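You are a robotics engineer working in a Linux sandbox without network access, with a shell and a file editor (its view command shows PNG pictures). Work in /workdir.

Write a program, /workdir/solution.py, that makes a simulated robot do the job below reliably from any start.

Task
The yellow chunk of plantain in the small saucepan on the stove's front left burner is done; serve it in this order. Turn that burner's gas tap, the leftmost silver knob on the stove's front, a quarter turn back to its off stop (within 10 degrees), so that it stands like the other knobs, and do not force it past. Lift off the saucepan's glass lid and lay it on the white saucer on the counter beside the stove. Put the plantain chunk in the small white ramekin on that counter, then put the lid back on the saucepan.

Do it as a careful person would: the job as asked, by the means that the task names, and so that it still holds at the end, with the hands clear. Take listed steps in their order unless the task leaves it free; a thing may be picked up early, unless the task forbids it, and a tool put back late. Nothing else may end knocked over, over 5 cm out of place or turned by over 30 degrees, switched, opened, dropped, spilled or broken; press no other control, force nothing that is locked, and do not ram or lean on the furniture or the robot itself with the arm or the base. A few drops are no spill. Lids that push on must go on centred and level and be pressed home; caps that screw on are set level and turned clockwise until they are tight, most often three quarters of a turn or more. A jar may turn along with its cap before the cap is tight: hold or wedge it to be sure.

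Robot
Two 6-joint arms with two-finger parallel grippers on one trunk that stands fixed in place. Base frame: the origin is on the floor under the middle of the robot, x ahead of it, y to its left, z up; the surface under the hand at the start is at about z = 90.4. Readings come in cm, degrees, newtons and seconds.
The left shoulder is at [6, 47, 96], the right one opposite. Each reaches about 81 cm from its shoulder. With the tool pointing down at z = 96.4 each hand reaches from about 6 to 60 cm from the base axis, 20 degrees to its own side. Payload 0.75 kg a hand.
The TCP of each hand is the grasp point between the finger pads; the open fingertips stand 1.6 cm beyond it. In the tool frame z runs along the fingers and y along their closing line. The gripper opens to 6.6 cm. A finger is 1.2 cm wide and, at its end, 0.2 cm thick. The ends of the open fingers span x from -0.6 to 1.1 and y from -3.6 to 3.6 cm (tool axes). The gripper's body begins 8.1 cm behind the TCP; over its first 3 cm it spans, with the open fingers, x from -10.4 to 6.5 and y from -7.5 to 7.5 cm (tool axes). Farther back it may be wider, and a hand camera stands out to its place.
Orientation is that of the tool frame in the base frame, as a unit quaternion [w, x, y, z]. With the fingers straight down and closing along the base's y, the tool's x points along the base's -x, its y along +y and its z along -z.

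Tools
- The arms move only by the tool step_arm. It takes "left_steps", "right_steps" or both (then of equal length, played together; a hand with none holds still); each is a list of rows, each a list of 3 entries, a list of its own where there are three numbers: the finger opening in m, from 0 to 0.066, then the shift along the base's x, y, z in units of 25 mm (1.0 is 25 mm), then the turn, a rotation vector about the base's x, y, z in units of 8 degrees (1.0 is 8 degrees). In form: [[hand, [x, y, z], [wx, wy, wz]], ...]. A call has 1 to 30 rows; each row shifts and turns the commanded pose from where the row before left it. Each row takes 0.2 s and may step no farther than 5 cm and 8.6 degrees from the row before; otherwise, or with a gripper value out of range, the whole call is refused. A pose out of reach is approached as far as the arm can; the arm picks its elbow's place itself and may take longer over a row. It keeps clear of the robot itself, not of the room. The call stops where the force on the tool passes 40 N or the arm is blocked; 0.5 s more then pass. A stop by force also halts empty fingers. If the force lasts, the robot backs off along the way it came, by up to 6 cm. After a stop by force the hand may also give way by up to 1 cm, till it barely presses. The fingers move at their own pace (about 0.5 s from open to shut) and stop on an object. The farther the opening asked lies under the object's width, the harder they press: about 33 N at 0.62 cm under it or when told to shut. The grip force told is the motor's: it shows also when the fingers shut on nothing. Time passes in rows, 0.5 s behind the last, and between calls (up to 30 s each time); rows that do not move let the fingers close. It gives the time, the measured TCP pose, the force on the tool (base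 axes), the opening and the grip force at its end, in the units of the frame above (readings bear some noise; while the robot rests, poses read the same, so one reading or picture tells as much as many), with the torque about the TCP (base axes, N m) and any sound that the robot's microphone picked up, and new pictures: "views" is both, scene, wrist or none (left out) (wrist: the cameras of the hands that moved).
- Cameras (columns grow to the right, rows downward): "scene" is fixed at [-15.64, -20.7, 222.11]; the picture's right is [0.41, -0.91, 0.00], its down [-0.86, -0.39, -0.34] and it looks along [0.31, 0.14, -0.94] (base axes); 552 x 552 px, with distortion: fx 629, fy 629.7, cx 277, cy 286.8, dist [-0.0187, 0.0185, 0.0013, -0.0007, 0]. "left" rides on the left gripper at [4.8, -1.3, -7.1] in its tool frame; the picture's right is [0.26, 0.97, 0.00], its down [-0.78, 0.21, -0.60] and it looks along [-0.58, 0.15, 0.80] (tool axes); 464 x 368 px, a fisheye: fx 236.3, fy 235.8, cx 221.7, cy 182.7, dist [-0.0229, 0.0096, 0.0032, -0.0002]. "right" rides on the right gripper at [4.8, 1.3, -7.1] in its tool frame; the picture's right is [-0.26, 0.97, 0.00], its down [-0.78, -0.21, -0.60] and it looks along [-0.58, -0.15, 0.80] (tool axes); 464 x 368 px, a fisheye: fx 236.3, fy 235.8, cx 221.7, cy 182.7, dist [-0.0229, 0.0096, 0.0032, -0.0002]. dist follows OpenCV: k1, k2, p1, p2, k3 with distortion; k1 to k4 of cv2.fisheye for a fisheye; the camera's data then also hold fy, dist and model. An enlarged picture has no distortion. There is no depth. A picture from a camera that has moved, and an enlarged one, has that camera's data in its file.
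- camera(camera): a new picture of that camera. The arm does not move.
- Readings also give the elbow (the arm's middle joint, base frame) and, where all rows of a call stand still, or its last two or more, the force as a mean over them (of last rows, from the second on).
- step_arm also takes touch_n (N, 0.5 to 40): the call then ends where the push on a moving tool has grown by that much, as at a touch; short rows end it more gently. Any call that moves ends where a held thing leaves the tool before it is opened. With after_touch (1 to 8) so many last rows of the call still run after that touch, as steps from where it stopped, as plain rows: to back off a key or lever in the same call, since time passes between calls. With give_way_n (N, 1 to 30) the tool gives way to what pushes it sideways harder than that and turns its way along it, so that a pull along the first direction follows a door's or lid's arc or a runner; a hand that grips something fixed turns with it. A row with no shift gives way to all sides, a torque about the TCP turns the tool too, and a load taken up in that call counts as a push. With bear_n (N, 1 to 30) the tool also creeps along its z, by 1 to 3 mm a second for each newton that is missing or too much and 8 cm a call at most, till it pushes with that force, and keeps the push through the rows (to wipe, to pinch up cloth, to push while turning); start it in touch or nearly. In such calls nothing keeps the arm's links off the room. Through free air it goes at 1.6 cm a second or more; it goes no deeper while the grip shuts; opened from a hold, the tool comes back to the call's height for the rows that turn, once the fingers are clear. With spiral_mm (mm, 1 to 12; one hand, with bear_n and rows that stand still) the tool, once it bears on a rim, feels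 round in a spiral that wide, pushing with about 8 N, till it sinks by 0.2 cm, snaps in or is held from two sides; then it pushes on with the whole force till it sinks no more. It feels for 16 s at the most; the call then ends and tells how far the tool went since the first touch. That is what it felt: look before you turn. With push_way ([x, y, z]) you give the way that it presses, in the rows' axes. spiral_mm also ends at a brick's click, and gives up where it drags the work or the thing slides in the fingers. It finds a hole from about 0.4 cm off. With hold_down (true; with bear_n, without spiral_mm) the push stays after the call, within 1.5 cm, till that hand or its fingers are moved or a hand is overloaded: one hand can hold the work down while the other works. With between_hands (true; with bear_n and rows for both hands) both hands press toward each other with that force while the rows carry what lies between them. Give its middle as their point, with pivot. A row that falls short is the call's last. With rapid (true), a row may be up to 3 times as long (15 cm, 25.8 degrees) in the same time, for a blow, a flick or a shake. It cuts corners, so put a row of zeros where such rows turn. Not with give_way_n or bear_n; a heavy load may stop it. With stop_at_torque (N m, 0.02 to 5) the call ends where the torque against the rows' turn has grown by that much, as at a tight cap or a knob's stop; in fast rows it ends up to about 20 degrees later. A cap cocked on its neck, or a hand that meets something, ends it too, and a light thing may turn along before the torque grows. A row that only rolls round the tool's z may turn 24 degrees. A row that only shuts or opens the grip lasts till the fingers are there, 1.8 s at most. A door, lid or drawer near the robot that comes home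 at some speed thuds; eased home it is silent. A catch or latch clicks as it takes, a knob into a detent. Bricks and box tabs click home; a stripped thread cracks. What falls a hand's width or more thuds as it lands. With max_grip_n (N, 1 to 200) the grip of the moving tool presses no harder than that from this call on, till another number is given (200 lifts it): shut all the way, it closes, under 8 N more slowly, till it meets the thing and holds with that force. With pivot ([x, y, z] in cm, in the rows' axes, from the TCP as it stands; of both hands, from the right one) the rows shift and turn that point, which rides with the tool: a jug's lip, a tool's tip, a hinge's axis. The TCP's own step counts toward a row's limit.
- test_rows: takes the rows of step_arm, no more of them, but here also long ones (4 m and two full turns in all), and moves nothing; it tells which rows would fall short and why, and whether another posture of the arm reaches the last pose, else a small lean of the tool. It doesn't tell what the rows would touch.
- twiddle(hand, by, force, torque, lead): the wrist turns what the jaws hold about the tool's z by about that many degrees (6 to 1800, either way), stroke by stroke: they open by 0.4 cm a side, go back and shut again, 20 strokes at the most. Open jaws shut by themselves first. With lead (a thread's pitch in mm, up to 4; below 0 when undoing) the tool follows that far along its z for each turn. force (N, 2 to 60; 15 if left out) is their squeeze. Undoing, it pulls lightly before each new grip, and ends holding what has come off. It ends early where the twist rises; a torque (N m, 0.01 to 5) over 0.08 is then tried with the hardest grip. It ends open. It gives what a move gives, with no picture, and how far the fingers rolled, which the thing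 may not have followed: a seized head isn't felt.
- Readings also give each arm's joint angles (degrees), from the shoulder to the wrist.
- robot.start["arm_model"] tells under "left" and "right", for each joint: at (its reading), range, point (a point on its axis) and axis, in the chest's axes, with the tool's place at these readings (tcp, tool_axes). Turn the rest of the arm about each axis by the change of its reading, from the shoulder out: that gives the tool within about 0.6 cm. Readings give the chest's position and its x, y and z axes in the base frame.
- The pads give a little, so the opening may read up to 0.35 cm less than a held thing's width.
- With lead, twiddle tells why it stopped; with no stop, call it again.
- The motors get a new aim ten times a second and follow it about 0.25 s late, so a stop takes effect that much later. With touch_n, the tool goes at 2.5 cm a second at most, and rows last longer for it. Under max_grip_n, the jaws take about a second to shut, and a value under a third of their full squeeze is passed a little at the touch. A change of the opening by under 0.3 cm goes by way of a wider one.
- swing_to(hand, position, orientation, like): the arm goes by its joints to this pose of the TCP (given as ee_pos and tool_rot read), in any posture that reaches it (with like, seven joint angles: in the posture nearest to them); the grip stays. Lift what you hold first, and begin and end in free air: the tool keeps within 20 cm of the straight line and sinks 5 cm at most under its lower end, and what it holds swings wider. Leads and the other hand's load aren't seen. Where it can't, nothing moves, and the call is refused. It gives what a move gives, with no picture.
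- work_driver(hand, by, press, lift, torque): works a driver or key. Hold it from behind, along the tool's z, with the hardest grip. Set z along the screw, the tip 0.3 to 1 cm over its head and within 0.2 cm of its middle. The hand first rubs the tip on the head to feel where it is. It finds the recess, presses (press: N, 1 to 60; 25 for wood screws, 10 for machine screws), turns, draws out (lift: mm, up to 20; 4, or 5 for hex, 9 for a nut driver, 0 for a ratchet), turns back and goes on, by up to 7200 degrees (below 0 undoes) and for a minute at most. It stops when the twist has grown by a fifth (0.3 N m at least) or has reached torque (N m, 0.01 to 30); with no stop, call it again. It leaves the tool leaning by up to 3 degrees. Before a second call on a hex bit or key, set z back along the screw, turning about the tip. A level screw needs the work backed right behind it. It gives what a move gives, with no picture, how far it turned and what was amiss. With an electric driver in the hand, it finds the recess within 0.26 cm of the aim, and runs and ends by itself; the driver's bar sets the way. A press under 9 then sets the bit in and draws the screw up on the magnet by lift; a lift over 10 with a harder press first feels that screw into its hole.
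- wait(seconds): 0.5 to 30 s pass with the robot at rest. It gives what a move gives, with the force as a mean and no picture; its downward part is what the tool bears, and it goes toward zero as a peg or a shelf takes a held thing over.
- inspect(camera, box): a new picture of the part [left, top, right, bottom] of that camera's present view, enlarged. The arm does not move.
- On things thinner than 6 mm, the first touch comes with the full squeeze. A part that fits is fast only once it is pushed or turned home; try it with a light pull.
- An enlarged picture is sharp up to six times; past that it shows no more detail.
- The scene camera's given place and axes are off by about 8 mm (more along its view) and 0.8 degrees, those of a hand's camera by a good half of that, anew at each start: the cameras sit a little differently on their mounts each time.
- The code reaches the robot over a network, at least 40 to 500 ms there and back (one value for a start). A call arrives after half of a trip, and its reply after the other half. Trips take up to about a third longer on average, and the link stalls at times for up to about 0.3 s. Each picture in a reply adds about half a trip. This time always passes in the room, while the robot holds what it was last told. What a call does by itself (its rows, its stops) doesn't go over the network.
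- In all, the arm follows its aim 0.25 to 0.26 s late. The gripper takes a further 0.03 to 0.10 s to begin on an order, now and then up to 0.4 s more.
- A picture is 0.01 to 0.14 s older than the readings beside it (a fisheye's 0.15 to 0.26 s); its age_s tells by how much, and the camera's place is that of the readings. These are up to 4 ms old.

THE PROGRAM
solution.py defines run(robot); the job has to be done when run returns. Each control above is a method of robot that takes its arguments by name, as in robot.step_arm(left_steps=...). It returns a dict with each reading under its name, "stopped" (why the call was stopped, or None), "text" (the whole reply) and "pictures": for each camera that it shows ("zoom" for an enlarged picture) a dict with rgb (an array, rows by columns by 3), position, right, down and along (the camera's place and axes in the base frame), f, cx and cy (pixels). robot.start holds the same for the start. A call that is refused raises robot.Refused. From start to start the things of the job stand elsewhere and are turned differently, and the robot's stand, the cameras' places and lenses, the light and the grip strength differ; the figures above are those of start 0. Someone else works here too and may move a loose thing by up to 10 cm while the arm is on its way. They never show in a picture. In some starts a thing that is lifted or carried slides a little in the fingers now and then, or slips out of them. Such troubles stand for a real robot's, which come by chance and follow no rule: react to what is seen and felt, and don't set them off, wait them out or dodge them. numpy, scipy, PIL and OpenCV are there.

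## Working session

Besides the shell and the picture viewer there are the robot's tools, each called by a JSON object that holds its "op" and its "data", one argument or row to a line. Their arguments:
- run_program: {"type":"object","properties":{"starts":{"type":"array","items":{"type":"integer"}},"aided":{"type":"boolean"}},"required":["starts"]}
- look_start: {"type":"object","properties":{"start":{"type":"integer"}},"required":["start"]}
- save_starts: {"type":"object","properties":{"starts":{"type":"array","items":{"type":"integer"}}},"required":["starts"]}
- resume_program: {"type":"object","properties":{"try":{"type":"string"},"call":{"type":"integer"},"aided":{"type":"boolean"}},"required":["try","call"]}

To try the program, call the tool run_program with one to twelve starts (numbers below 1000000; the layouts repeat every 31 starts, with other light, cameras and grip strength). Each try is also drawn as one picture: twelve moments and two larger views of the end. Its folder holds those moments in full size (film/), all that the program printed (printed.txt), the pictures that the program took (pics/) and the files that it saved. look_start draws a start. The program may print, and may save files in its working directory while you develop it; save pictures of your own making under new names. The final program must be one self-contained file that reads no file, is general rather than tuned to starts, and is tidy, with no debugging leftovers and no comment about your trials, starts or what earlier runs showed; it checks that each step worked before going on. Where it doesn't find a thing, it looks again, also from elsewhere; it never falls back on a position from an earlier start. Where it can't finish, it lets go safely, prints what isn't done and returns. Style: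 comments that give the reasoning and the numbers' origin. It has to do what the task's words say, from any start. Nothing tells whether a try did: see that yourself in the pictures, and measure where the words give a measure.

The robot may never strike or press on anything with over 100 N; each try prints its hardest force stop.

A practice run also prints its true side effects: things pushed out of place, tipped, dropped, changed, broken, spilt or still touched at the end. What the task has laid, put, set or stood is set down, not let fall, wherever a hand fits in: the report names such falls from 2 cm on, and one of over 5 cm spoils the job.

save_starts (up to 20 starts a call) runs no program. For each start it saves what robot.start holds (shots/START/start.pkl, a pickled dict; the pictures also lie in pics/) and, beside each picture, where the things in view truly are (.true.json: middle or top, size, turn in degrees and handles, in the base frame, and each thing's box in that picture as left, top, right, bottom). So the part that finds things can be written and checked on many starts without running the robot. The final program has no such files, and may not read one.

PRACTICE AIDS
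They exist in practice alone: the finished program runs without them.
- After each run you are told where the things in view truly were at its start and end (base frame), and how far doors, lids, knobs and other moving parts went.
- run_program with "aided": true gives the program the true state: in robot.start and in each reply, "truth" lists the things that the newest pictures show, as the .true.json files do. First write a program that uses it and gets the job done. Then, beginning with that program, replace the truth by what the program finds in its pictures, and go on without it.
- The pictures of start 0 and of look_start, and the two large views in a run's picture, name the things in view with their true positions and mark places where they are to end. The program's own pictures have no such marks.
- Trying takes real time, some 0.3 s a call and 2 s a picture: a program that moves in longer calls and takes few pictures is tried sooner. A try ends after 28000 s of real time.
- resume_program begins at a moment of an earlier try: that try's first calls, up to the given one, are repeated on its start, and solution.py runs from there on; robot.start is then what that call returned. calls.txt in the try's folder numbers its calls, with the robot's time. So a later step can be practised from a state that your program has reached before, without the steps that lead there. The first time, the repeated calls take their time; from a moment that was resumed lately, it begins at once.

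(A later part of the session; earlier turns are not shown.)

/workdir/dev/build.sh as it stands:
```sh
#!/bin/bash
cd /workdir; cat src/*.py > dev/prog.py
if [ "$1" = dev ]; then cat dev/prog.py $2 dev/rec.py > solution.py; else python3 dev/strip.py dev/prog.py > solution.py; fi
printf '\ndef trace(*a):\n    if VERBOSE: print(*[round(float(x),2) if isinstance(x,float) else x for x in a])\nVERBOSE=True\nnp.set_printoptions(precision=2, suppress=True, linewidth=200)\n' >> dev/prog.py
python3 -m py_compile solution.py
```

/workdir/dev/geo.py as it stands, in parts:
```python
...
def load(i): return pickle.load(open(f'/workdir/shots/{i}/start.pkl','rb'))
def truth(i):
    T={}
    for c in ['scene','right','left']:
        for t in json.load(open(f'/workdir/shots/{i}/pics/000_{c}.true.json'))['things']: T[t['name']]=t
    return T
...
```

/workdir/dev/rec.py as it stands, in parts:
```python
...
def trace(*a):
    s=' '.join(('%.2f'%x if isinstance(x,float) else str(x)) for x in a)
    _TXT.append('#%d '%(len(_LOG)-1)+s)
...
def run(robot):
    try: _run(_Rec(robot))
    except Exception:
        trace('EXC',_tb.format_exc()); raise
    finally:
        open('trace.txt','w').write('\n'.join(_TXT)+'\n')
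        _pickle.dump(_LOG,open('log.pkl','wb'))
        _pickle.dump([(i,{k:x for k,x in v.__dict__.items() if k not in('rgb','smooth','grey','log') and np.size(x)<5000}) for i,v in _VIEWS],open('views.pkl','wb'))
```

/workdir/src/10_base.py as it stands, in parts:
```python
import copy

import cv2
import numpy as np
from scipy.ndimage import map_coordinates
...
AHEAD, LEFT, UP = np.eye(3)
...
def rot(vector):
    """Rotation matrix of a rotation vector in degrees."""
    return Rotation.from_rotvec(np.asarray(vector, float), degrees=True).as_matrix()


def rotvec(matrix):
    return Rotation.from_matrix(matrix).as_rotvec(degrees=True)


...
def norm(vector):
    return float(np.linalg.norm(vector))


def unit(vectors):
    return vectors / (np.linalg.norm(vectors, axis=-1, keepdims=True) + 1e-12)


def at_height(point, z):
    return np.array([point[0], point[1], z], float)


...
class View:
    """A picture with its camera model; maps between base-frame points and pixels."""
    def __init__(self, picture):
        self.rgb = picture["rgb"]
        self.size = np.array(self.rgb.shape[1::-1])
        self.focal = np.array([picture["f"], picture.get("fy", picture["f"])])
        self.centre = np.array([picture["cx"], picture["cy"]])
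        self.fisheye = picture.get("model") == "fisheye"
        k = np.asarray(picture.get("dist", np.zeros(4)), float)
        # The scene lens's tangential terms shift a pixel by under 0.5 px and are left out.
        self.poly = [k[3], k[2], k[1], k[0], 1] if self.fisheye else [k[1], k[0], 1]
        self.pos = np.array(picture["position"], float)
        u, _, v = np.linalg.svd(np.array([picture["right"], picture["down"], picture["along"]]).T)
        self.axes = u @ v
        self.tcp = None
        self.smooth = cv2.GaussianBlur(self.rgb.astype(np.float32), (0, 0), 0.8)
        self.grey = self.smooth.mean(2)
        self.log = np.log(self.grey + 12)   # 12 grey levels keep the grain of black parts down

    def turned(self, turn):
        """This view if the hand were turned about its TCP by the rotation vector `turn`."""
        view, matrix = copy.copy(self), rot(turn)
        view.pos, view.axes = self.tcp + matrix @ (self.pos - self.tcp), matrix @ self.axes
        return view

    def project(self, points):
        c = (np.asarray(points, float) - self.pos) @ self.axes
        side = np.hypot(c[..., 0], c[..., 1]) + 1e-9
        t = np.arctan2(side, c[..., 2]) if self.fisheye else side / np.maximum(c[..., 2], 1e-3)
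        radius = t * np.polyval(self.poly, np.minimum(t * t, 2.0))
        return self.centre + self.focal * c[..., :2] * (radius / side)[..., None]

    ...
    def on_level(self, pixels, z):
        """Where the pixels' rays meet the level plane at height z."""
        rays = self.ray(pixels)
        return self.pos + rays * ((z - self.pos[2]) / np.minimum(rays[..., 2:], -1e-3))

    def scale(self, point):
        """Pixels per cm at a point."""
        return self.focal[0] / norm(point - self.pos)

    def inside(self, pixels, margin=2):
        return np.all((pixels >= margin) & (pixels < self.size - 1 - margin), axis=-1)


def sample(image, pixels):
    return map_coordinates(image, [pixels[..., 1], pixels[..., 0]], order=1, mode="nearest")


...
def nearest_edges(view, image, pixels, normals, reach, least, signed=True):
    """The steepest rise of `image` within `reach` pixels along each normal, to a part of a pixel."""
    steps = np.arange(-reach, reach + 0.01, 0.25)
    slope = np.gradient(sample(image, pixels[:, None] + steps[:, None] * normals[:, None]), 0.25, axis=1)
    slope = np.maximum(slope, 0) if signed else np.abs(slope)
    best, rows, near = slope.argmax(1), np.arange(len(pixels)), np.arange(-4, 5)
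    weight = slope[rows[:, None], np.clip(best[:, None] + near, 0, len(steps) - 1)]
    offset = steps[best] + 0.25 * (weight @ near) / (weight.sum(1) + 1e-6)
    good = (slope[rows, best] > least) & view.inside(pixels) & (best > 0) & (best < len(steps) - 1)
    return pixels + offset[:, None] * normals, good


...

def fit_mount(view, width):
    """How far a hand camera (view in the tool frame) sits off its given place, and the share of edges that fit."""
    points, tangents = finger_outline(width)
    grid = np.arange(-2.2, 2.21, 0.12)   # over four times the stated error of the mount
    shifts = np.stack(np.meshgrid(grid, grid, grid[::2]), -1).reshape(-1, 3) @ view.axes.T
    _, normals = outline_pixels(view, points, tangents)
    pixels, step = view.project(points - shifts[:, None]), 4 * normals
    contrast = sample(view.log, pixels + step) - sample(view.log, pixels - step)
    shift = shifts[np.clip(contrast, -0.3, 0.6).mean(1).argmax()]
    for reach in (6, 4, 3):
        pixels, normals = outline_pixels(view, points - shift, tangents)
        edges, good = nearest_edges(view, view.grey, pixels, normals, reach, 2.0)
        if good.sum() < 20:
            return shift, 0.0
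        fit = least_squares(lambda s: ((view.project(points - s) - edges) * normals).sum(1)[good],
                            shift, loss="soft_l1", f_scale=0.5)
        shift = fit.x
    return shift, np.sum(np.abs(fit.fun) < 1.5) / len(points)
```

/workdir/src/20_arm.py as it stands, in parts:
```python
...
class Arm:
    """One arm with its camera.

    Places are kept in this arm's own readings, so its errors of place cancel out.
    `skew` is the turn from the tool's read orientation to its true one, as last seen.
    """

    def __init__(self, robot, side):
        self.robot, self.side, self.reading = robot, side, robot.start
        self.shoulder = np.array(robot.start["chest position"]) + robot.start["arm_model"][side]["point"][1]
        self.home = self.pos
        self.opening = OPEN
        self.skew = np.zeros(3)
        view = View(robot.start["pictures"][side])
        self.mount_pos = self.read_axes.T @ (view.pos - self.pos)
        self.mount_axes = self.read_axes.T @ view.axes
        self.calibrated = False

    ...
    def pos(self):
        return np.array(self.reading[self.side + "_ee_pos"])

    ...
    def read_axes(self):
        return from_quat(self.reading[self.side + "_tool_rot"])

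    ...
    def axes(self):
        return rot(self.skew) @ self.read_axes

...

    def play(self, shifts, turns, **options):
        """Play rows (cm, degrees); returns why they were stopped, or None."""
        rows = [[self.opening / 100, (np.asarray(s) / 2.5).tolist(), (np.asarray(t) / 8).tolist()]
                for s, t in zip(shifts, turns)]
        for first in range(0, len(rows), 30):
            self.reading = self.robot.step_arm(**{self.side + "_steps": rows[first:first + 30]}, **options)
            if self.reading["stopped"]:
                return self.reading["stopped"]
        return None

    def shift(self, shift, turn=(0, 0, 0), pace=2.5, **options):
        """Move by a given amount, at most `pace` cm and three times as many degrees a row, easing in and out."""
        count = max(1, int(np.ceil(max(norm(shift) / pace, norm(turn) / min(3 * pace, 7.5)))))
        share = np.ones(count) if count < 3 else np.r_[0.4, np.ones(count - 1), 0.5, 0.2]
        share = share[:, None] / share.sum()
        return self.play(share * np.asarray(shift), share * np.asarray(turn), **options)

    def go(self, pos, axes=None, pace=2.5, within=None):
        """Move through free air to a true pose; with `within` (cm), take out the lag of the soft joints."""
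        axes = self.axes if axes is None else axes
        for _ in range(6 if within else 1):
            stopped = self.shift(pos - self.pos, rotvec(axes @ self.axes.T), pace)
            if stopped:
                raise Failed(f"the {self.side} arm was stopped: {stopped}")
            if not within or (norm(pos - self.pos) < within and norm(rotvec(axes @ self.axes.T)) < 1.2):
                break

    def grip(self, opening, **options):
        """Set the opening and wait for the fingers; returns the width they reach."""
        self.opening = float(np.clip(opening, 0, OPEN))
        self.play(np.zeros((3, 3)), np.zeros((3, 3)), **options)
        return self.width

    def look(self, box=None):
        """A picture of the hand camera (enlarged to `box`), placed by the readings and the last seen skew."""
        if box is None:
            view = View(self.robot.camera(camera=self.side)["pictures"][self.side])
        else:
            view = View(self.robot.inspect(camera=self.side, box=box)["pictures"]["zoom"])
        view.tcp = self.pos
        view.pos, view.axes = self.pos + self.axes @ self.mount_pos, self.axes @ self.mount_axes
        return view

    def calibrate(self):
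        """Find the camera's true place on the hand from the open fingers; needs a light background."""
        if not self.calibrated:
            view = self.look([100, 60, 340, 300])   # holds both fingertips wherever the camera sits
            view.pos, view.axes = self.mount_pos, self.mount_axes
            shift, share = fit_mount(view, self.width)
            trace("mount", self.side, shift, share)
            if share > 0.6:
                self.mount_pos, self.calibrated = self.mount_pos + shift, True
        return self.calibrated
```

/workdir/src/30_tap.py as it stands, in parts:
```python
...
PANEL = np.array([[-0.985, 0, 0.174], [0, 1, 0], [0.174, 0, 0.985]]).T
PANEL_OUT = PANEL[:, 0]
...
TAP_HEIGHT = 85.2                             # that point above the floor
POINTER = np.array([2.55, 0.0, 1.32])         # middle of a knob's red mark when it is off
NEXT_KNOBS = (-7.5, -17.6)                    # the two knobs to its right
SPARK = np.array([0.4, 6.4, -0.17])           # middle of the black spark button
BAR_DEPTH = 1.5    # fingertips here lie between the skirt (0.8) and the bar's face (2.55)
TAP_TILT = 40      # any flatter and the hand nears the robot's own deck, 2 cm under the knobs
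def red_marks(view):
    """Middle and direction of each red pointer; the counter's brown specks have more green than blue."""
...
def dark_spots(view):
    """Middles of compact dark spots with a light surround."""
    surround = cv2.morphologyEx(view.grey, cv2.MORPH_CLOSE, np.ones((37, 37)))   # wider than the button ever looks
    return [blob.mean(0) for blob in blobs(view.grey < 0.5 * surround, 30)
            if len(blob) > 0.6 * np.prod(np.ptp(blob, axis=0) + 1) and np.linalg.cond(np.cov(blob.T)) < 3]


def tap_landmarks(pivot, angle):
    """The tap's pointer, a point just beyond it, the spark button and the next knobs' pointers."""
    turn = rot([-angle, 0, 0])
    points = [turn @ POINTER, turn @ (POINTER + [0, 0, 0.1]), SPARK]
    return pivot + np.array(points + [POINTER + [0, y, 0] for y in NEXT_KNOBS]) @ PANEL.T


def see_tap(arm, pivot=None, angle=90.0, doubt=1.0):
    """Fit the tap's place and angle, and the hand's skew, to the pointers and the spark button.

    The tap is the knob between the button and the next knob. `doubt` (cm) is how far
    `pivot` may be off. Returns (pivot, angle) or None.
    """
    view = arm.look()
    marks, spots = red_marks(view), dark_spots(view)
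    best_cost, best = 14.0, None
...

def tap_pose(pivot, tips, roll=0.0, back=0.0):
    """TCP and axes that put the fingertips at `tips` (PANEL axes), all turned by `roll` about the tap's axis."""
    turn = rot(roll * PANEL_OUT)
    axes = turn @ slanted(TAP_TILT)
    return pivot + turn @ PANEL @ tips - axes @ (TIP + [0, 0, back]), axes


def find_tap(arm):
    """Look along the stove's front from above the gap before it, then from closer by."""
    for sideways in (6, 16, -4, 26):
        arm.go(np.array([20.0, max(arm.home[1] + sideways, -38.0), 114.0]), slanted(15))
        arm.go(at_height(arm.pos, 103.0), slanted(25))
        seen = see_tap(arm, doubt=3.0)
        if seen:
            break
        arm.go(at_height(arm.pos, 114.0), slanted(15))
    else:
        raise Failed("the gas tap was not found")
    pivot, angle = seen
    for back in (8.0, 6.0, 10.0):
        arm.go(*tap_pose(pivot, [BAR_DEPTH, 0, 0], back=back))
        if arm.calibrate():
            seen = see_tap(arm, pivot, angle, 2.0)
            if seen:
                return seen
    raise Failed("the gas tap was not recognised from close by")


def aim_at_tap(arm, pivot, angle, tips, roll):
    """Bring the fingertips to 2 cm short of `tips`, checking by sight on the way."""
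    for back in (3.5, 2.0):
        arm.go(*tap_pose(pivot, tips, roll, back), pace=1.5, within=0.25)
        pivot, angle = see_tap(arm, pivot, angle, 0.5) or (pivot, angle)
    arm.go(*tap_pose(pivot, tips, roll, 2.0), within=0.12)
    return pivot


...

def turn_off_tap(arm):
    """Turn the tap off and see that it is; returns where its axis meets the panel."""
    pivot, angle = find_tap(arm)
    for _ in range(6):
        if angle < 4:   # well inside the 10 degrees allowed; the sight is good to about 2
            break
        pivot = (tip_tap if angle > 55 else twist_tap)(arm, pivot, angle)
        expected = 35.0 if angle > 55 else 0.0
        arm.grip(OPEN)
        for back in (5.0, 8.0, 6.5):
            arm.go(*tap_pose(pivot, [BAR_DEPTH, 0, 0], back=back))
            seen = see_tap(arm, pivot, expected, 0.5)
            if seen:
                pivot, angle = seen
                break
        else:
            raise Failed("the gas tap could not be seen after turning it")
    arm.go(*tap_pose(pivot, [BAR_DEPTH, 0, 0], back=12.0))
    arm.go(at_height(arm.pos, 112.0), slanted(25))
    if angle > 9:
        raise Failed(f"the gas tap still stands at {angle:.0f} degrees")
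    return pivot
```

View /workdir/dev/a.png

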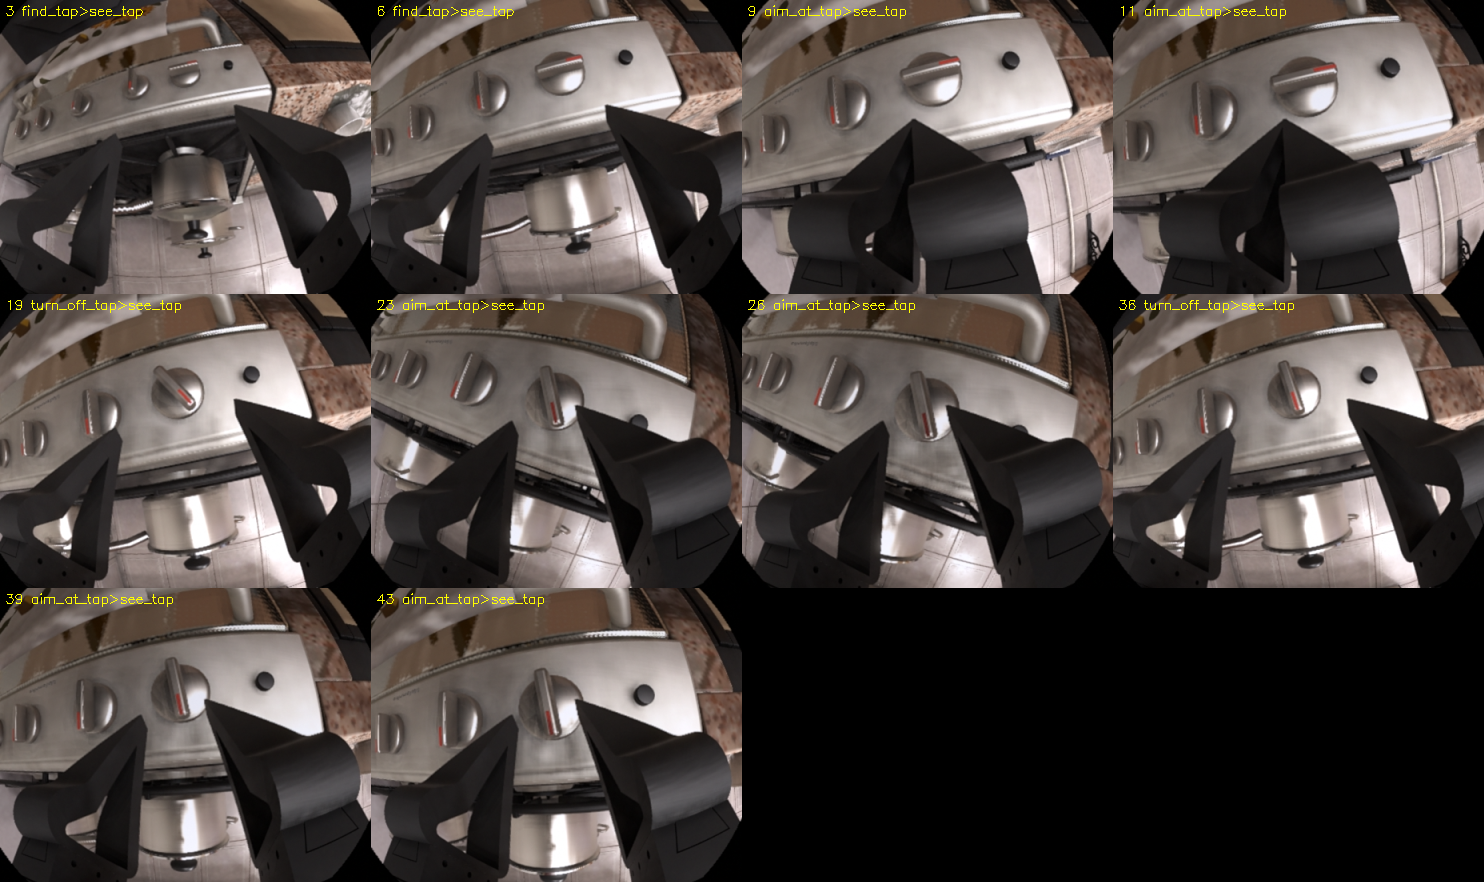

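```bash
cd /workdir; python3 - <<'E'
import re
p='src/20_arm.py';s=open(p).read()
s=s.replace('''    `skew` is the turn from the tool's read orientation to its true one, as last seen.
''','''    `skew` turns the tool's read axes into its true ones. It is learnt from the pictures
    and kept in the tool frame, since most of it is a roll of the wrist.
''')
s=s.replace("self.skew = np.zeros(3)","self.skew = np.eye(3)")
s=s.replace("return rot(self.skew) @ self.read_axes","return self.read_axes @ self.skew")
s=s.replace('''    def play(self''','''    def learn_skew(self, turn):
        """Take in that the hand is truly turned by `turn` (base axes) from where it was believed."""
        self.skew = self.read_axes.T @ rot(turn) @ self.axes

    def play(self''')
s=s.replace("for _ in range(6 if within else 1)","for _ in range(4 if within else 1)")
s=s.replace('''    def grip(self''','''    def close_in(self, pos, axes=None, pace=0.5):
        """The last stretch, where the fingers may meet something: one move and one small correction.

        Repeated corrections would wind the soft joints up against whatever they touch.
        Returns whether the way was free.
        """
        turn = np.zeros(3) if axes is None else rotvec(axes @ self.axes.T)
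        if self.shift(pos - self.pos, turn, pace):
            return False
        miss = pos - self.pos
        if norm(miss) > 0.2 and self.shift(miss * min(1.0, 0.35 / norm(miss)), pace=pace):
            return False
        return norm(pos - self.pos) < 0.8

    def grip(self''')
open(p,'w').write(s)
p='src/30_tap.py';s=open(p).read()
a=s.index('def see_tap');b=s.index('def tap_pose')
s=s[:a]+'''def see_tap(arm, pivot=None, angle=90.0, doubt=3.0):
    """Fit the tap's place and angle, and the hand's skew, to the pointers and the spark button.

    The tap is the knob between the button and the next knob. `doubt` (cm) is how far
    `pivot` may be off; once it is small, a finger may hide one of the two neighbours.
    Returns (pivot, angle) or None.
    """
    view = arm.look()
    marks, spots = red_marks(view), dark_spots(view)
    skew = rotvec(arm.axes @ arm.read_axes.T)
    best_cost, best = 14.0, None
    for mark, way, _ in marks:
        guess = pivot
        if pivot is None:
            guess = view.on_level(mark, TAP_HEIGHT + 0.4) - tap_landmarks(np.zeros(3), angle)[0]
        expected = view.project(tap_landmarks(guess, angle))
        leeway = 3.0 * view.scale(guess)   # under half the distance between knobs
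        if norm(expected[0] - mark) > leeway * max(1.0, doubt):
            continue
        expected += mark - expected[0]
        hidden = [None] if doubt < 1 else []
        for spot, other in itertools.product([s for s in spots if norm(s - expected[2]) < leeway] + hidden,
                                             [m for m, _, _ in marks if norm(m - expected[3]) < leeway] + hidden):
            pairs = [(i, pixel) for i, pixel in ((0, mark), (2, spot), (3, other)) if pixel is not None]
            if len(pairs) < 2:
                continue

            def misfit(x):
                # Each term is divided by its expected error, in pixels, degrees or cm.
                pixels = view.turned(x[3:6]).project(tap_landmarks(x[:3], x[6]))
                along = unit(pixels[1] - pixels[0])
                return np.r_[np.ravel([pixels[i] - pixel for i, pixel in pairs]) / 0.6,
                             np.degrees(along[0] * way[1] - along[1] * way[0]) / 2.5,
                             (x[:3] - guess) / doubt, x[2] - TAP_HEIGHT,
                             (x[3:6] + skew) / 4.0, x[3:6] / (1.0 + 2 * doubt), (x[6] - angle) / 45]

            fit = least_squares(misfit, np.r_[guess, 0, 0, 0, angle])
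            cost = fit.cost + 6 * (3 - len(pairs))
            if cost < best_cost:
                best_cost, best = cost, fit.x
    trace("tap", best, best_cost, len(marks), len(spots))
    if best is None:
        return None
    arm.learn_skew(best[3:6])
    return best[:3], best[6]


'''+s[b:]
s=s.replace("BAR_DEPTH = 1.5    # fingertips here lie between the skirt (0.8) and the bar's face (2.55)","BAR_DEPTH = 1.8    # fingertips here lie between the skirt (0.8) and the bar's face (2.55)")
s=s.replace("seen = see_tap(arm, doubt=3.0)","seen = see_tap(arm)")
s=s.replace("NEXT_KNOBS = (-7.5, -17.6)                    # the two knobs to its right","NEXT_KNOB = np.array([0.0, -7.5, 0.0])        # the knob to its right")
s=s.replace('''    points = [turn @ POINTER, turn @ (POINTER + [0, 0, 0.1]), SPARK]
    return pivot + np.array(points + [POINTER + [0, y, 0] for y in NEXT_KNOBS]) @ PANEL.T''','''    return pivot + np.array([turn @ POINTER, turn @ (POINTER + 0.1 * UP), SPARK, POINTER + NEXT_KNOB]) @ PANEL.T''')
s=s.replace("the next knobs' pointers","the next knob's pointer")
a=s.index('def aim_at_tap');b=s.index('def turn_off_tap')
s=s[:a]+'''def reach_tap(arm, pivot, angle, tips, roll):
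    """Bring the fingertips to `tips`, checking by sight on the way. Returns the pivot and whether they got there."""
    for back in (3.5, 1.8):
        arm.go(*tap_pose(pivot, tips, roll, back), pace=1.5, within=0.3)
        pivot, angle = see_tap(arm, pivot, angle, 0.5) or (pivot, angle)
    return pivot, arm.close_in(*tap_pose(pivot, tips, roll))


def tip_tap(arm, pivot, angle):
    """Press the bar's right end down with shut fingers, which turns the tap by about 60 degrees.

    A pinch on the level bar would need the hand on its side, where the deck is in the way.
    """
    tips = rot([90 - angle, 0, 0]) @ [BAR_DEPTH, -1.4, 1.6]   # 0.7 clear of the bar, 0.7 in from its end
    arm.grip(0)
    pivot, there = reach_tap(arm, pivot, angle, tips, 0)
    if there:
        stroke = tap_pose(pivot, [BAR_DEPTH - 0.1, -1.3, -0.7])[0] - arm.pos
        trace("push", arm.shift(stroke, pace=0.3), arm.pos - tap_pose(pivot, [BAR_DEPTH - 0.1, -1.3, -0.7])[0])
        arm.shift(PANEL @ [0.3, -0.4, 0.3], pace=0.5)   # off the bar before drawing back
    arm.shift(-5.0 * arm.axes[:, 2], pace=1.0)
    return pivot


def twist_tap(arm, pivot, angle):
    """Pinch the bar and swing the hand about the tap's axis until the bar stands upright."""
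    roll = float(np.clip(angle, 0, 35))   # farther round, the hand's side nears the deck
    arm.grip(3.2)
    pivot, there = reach_tap(arm, pivot, angle, [BAR_DEPTH, 0, -0.2], roll)
    trace("there", there, arm.pos - tap_pose(pivot, [BAR_DEPTH, 0, -0.2], roll)[0], arm.width)
    if there and 0.5 < arm.grip(0, max_grip_n=20) < 2.0:   # the bar is 0.9 thick
        # 3 degrees more take up the play of the pinch. 20 N on a 1 cm fingertip
        # pass on 0.2 N m at the most, so the stop cannot be forced.
        arm.shift(np.zeros(3), -(roll + 3) * PANEL_OUT, pace=1.0, pivot=(pivot - arm.pos).tolist())
    trace("twist", arm.width)
    arm.grip(3.0)
    arm.shift(-5.0 * arm.axes[:, 2], pace=1.0)
    return pivot


'''+s[b:]
s=s.replace("if angle < 4:   # well inside the 10 degrees allowed; the sight is good to about 2","if angle < 5:   # half of the 10 degrees allowed; the sight is good to about 2")
open(p,'w').write(s)
p='src/10_base.py';s=open(p).read()
s=s.replace("import copy\n","import copy\nimport itertools\nfrom collections import namedtuple\n")
open(p,'w').write(s)
E
cat > src/15_shapes.py <<'E'
# ---------------------------------------------------------------- round things

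def lathe(*profile):
    """Points of a round body from (radius, height) pairs."""
    angles = np.linspace(0, 2 * np.pi, 48, endpoint=False)
    return np.concatenate([np.c_[r * np.cos(angles), r * np.sin(angles), np.full(48, z)] for r, z in profile])


# A convex piece of a thing: its points, how many of its outline to use, the picture
# channel it shows in, and whether it is lighter (1) or darker (-1) than what is round it (0: either).
Part = namedtuple("Part", "points count channel polarity")
# A thing as it was found: the middle of its underside, its own up, and the share of its outline seen.
Sighting = namedtuple("Sighting", "pos up share")

# Sizes were measured on enlarged pictures from the side and from above.
LID_HEAD = lathe((1.5, 5.5), (1.9, 5.33), (2.1, 4.9), (2.03, 4.55), (1.7, 4.2), (0.95, 3.65))
LID = (Part(LID_HEAD, 40, "grey", -1),
       Part(lathe((6.9, 0.3), (6.85, 0.0)), 48, "grey", 0),
       Part(lathe((5.9, 0.85)), 32, "grey", 0))
PAN = (Part(lathe((6.75, 0.0)), 64, "grey", 1),)
SAUCER = (Part(lathe((7.0, 1.7)), 64, "white", 1),)
RAMEKIN = (Part(lathe((4.85, 4.9), (4.0, 0.2)), 64, "white", 1),)
CHUNK = (Part(lathe((1.6, 3.4), (1.8, 3.0), (1.8, 0.4), (1.6, 0.0)), 40, "yellow", 1),)


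def channel(view, name):
    """A picture in which a kind of thing stands out; logarithms make it the same in any light."""
    if name not in view.channels:
        r, g, b = np.moveaxis(np.log(view.smooth + 12), 2, 0)
        view.channels[name] = {"grey": view.log, "white": 2 * b - r, "yellow": 2 * (g - b)}[name]
    return view.channels[name]


def silhouette(view, points, count):
    """Evenly spaced points round a convex body as the view sees it, with normals that point into it."""
    pixels = view.project(points)
    hull = cv2.convexHull(pixels.astype(np.float32), returnPoints=False).ravel()
    hull = np.r_[hull, hull[0]]
    length = np.r_[0, np.cumsum(np.linalg.norm(np.diff(pixels[hull], axis=0), axis=1))]
    at = (np.arange(count) + 0.5) / count * length[-1]
    outline = np.stack([np.interp(at, length, column) for column in points[hull].T], 1)
    around = view.project(outline)
    along = unit(np.roll(around, -1, 0) - np.roll(around, 1, 0))
    normals = np.stack([along[:, 1], -along[:, 0]], 1)
    return outline, normals * np.sign(((around.mean(0) - around) * normals).sum())


def search(view, shape, centre, radius, heights=(0.0,), lean=(0, 0, 0)):
    """The place within `radius` of `centre` where the shape's outline has most contrast, and that contrast (0 to 1)."""
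    step = max(0.25, radius / 60)
    grid = np.arange(-radius, radius + 1e-6, step)
    shifts = np.stack(np.meshgrid(grid, grid, heights), -1).reshape(-1, 3)
    shifts = shifts[np.hypot(shifts[:, 0], shifts[:, 1]) <= radius + 1e-6]
    gap = max(1.5, 0.8 * step * view.scale(centre))
    total, counted = np.zeros(len(shifts)), np.zeros(len(shifts))
    for part in shape:
        outline, normals = silhouette(view, centre + part.points @ rot(lean).T, part.count)
        pixels, image = view.project(outline + shifts[:, None]), channel(view, part.channel)
        rise = sample(image, pixels + gap * normals) - sample(image, pixels - gap * normals)
        rise = np.clip(rise * part.polarity if part.polarity else np.abs(rise) - 0.08, -0.25, 0.25) / 0.25
        seen = view.shows(pixels)
        total += (rise * seen).sum(1)
        counted += 0.3 * part.count + 0.7 * seen.sum(1)   # what is hidden counts a little against a place
    score = total / counted
    return centre + shifts[score.argmax()], score.max()


def refine(view, shape, pos, height_doubt, lean_doubt, lean=(0, 0, 0)):
    """Fit place and lean of a shape to the edges next to its outline."""
    start = np.r_[pos, lean[:2]]
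    x, share = start, 0.0
    doubts = np.array([3.0, 3.0, height_doubt, lean_doubt, lean_doubt])
    for reach in (0.5, 0.3, 0.2, 0.15):   # cm
        turn, terms, shown = rot([x[3], x[4], 0]), [], 0
        for part in shape:
            outline, normals = silhouette(view, x[:3] + part.points @ turn.T, part.count)
            pixels = view.project(outline)
            edges, good = nearest_edges(view, channel(view, part.channel), pixels, normals * (part.polarity or 1),
                                        max(2.0, reach * view.scale(x[:3])), 0.025, part.polarity != 0)
            good &= view.shows(pixels)
            shown += view.shows(pixels).sum()
            terms.append(np.c_[(outline - x[:3]) @ turn, edges, normals][good])
        terms = np.concatenate(terms)
        if len(terms) < 12:
            return Sighting(pos, UP, 0.0)

        def misfit(y):
            pixels = view.project(y[:3] + terms[:, :3] @ rot([y[3], y[4], 0]).T)
            return np.r_[((pixels - terms[:, 3:5]) * terms[:, 5:]).sum(1) / tolerance, (y - start) / doubts]

        tolerance = max(0.8, 0.06 * view.scale(x[:3]))   # pixels; the models are good to 0.06 cm
        fit = least_squares(misfit, x, loss="soft_l1")
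        x, share = fit.x, np.sum(np.abs(fit.fun[:-5]) < 1.5) / max(shown, 0.4 * sum(p.count for p in shape))
    return Sighting(x[:3], rot([x[3], x[4], 0]) @ UP, share)


E
python3 - <<'E'
p='/workdir/src/10_base.py';s=open(p).read()
s=s.replace("        self.tcp = None\n","        self.tcp = None\n        self.free = np.ones(self.rgb.shape[:2], np.uint8)   # 0 where the robot itself is in the picture\n        self.channels = {}\n")
s=s.replace('''    def inside(self, pixels, margin=2):
        return np.all((pixels >= margin) & (pixels < self.size - 1 - margin), axis=-1)
''','''    def shows(self, pixels):
        """Which pixels lie in the picture and are not covered."""
        column, row = np.moveaxis(np.clip(pixels, 0, self.size - 1).astype(int), -1, 0)
        return np.all((pixels >= 3) & (pixels < self.size - 4), axis=-1) & (self.free[row, column] > 0)

    def cover(self, points):
        """Mark what a convex body hides."""
        hull = cv2.convexHull(np.clip(self.project(points), -2000, 2000).astype(np.int32))
        cv2.fillConvexPoly(self.free, hull, 0)
        cv2.polylines(self.free, [hull], True, 0, 7)
''')
s=s.replace(" & view.inside(pixels) & (best > 0)"," & (best > 0)")
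s=s.replace('''def fit_mount(''','''def finger_body(width, side):
    """Corners of one finger in the tool frame, from its tip to 7 cm behind it."""
    back = np.linspace(0, 7, 8)[:, None]
    corners = [(0.8, -0.02, 1.6) + back * (0.1, 0.093, -1), (-0.2, -0.02, 1.6) + back * (-0.345, 0.093, -1),
               (0.8, 0.17, 1.6) + back * (0.21, 0.415, -1), (-0.2, 0.17, 1.6) + back * (-0.345, 0.415, -1)]
    return (np.concatenate(corners) + [0, width / 2, 0]) * [1, side, 1]


def fit_mount(''')
s=s.replace("        if good.sum() < 20:","        good &= view.shows(pixels)\n        if good.sum() < 20:")
open(p,'w').write(s)
p='/workdir/src/20_arm.py';s=open(p).read()
a=s.index('    def look(');b=s.index('    def calibrate')
s=s[:a]+'''    def look(self):
        """A picture of the hand camera, placed by the readings, the found mount and the skew."""
        view = View(self.robot.camera(camera=self.side)["pictures"][self.side])
        view.tcp = self.pos
        view.pos, view.axes = self.pos + self.axes @ self.mount_pos, self.axes @ self.mount_axes
        view.free = cv2.circle(0 * view.free, tuple(int(c) for c in view.centre), 245, 1, -1)   # the lens's image circle
        for side in (-1, 1):
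            view.cover(self.pos + finger_body(self.width, side) @ self.axes.T)
        return view

'''+s[b:]
s=s.replace('''            view = self.look([100, 60, 340, 300])   # holds both fingertips wherever the camera sits
''','''            box = [100, 60, 340, 300]   # holds both fingertips wherever the camera sits
            view = View(self.robot.inspect(camera=self.side, box=box)["pictures"]["zoom"])
''')
open(p,'w').write(s)
E
sed -i "s/if k not in('rgb','smooth','grey','log') and np.size(x)<5000/if k not in('rgb','smooth','grey','log','channels')/" dev/rec.py
dev/build.sh dev; cat > dev/t_scene.py <<'E'
import sys,time; sys.path.insert(0,'/workdir/dev')
from prog import *
from geo import load,truth
for i in range(40):
    v=View(load(i)['pictures']['scene']);T=truth(i);K=np.array(T['front left burner knob']['pivot']);o=f'{i:2d}'
    t=time.time()
    for n,sh,c,r in [('saucer',SAUCER,at_height(K+[22,28,0],90),30),('ramekin',RAMEKIN,at_height(K+[22,28,0],90),30),('saucepan lid',LID,at_height(K+[14.5,-3.4,0],100.3),13)]:
        p,s=search(v,sh,c,r);f=refine(v,sh,p,0.1,0.1);e=f.pos[:2]-T[n]['centre'][:2]
        o+=' | %s %.2f %.2f %5.1f %5.1f'%(n[:4],s,f.share,*e)
    print(o,'%.1f'%(time.time()-t))
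E
python3 dev/t_scene.py
```

```text
 0 | sauc 0.99 0.86  -0.3  -2.2 | rame 0.78 0.70   0.3  -2.0 | sauc 0.80 0.76   0.5  -1.7 0.3
 1 | sauc 1.00 1.00  -2.0   1.3 | rame 0.93 0.92  -1.3   0.9 | sauc 0.89 0.85  -1.5   1.4 0.3
 2 | sauc 0.88 0.92   0.3   0.2 | rame 0.95 1.00   0.8   0.6 | sauc 0.75 0.65   0.5   0.1 0.3
 3 | sauc 0.98 0.97  -1.2   0.2 | rame 0.81 0.72   0.4  -0.1 | sauc 0.78 0.68  -0.0   0.1 0.3
 4 | sauc 0.93 1.00   0.4  -0.2 | rame 0.73 0.48   1.4  -0.2 | sauc 0.76 0.70   1.1  -0.4 0.3
 5 | sauc 0.99 0.98  -0.6   0.3 | rame 0.93 0.81   0.8   0.1 | sauc 0.71 0.62   0.6   0.3 0.3
 6 | sauc 0.96 0.52  -0.7  -1.2 | rame 0.83 0.52  -0.5  -1.4 | sauc 0.74 0.65  -0.1  -1.4 0.3
 7 | sauc 0.99 0.98  -0.5  -0.7 | rame 0.92 0.98   0.2  -0.8 | sauc 0.78 0.60   0.3  -1.4 0.3
 8 | sauc 0.90 0.98   0.4  -2.0 | rame 1.00 1.00   0.9  -2.5 | sauc 0.75 0.64   1.8  -2.8 0.3
 9 | sauc 1.00 0.95  -1.7   1.2 | rame 0.87 0.80  -0.4   0.8 | sauc 0.71 0.66  -0.2   0.9 0.3
10 | sauc 0.97 0.97  -2.3  -1.4 | rame 0.90 0.98  -1.6  -1.3 | sauc 0.73 0.68  -1.2  -1.2 0.3
11 | sauc 0.88 1.00   0.4   2.1 | rame 0.85 0.70   1.4   1.1 | sauc 0.80 0.58   1.0   1.1 0.3
12 | sauc 1.00 0.97  -0.1   2.2 | rame 0.71 0.89   0.8   2.1 | sauc 0.78 0.78   0.9   2.6 0.3
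13 | sauc 0.98 0.97   0.2   1.6 | rame 1.00 0.98   0.7   1.4 | sauc 0.88 0.86   0.9   1.7 0.3
14 | sauc 0.83 0.39   2.7   1.3 | rame 0.94 0.89   1.7   0.9 | sauc 0.67 0.75   2.5   0.6 0.3
15 | sauc 0.95 0.98  -0.3   0.4 | rame 0.96 0.84   0.5  -0.2 | sauc 0.75 0.69   0.6  -0.0 0.3
16 | sauc 0.99 0.92  -0.2  -0.6 | rame 0.93 1.00   0.1  -0.6 | sauc 0.75 0.70  -0.0  -0.2 0.3
17 | sauc 0.95 1.00  -1.9   1.0 | rame 0.67 0.58  -0.7   0.3 | sauc 0.71 0.70  -1.1   0.6 0.3
18 | sauc 0.79 0.91   0.6   0.1 | rame 0.75 0.52   0.6  -0.2 | sauc 0.63 0.57   1.0  -0.4 0.3
19 | sauc 0.93 0.97   0.2  -1.1 | rame 0.89 0.81   1.4  -1.7 | sauc 0.75 0.37   2.5  -2.1 0.3
20 | sauc 0.95 0.97   0.3  -0.1 | rame 0.93 0.94   1.3  -0.2 | sauc 0.75 0.72   1.0   0.1 0.3
21 | sauc 0.90 0.97  -1.3   0.1 | rame 0.99 0.98  -0.7   0.1 | sauc 0.68 0.63  -0.4  -0.7 0.3
22 | sauc 0.95 0.98  -0.9  -0.3 | rame 0.86 0.70   1.5  -0.4 | sauc 0.69 0.58   1.0  -0.8 0.3
23 | sauc 0.98 1.00  -0.4   0.7 | rame 0.95 0.94   0.4   0.4 | sauc 0.81 0.70   0.7   0.8 0.3
24 | sauc 1.00 0.97  -1.9   1.8 | rame 0.93 0.81  -1.1   1.4 | sauc 0.75 0.67  -1.1   1.5 0.3
25 | sauc 0.98 0.98  -3.4   2.2 | rame 0.84 0.80  -2.4   1.6 | sauc 0.62 0.60  -2.1   2.3 0.3
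26 | sauc 0.96 0.95  -0.5   1.7 | rame 0.87 0.77   0.0   1.4 | sauc 0.86 0.75   0.0   1.5 0.3
27 | sauc 0.99 0.98  -1.5  -1.7 | rame 0.57 0.97  -1.0  -1.5 | sauc 0.81 0.70  -0.7  -1.4 0.3
28 | sauc 0.98 0.47  -0.0  -0.9 | rame 0.92 0.81   0.6  -1.4 | sauc 0.78 0.58   0.5  -1.5 0.3
29 | sauc 0.99 0.98  -1.0   0.2 | rame 0.75 1.00  -0.5   0.4 | sauc 0.69 0.66   0.2   0.5 0.3
30 | sauc 0.99 0.94   0.2   0.2 | rame 0.89 0.75   1.3  -0.3 | sauc 0.74 0.64   1.4  -0.4 0.3
31 | sauc 0.98 0.94  -0.8  -0.6 | rame 0.75 0.70  -0.1  -0.1 | sauc 0.60 0.68  -0.2   0.1 0.3
32 | sauc 1.00 0.95  -0.5  -1.0 | rame 0.85 0.73   0.8  -1.4 | sauc 0.75 0.68   0.5  -1.2 0.3
33 | sauc 0.95 0.95   1.4  -1.1 | rame 1.00 0.91   1.8  -0.6 | sauc 0.72 0.67   1.3  -0.4 0.3
34 | sauc 1.00 0.98  -0.9   2.4 | rame 0.88 0.95  -0.3   2.1 | sauc 0.83 0.75   0.1   2.4 0.3
35 | sauc 0.97 0.98   0.4   4.2 | rame 1.00 0.77   1.3   3.6 | sauc 0.87 0.80   1.3   4.1 0.3
36 | sauc 0.95 0.52   0.2   0.0 | rame 0.93 0.80   0.7  -0.1 | sauc 0.69 0.62   0.5  -0.2 0.3
37 | sauc 0.99 1.00  -1.4  -0.5 | rame 0.88 0.88  -0.4  -0.4 | sauc 0.78 0.75  -0.8  -0.1 0.3
38 | sauc 0.98 1.00   0.6  -0.3 | rame 0.84 0.77   1.7   0.2 | sauc 0.82 0.70   1.0  -0.0 0.3
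39 | sauc 0.98 0.98  -1.1  -0.2 | rame 0.97 0.98  -0.6  -0.2 | sauc 0.79 0.70  -0.4  -0.1 0.3
```

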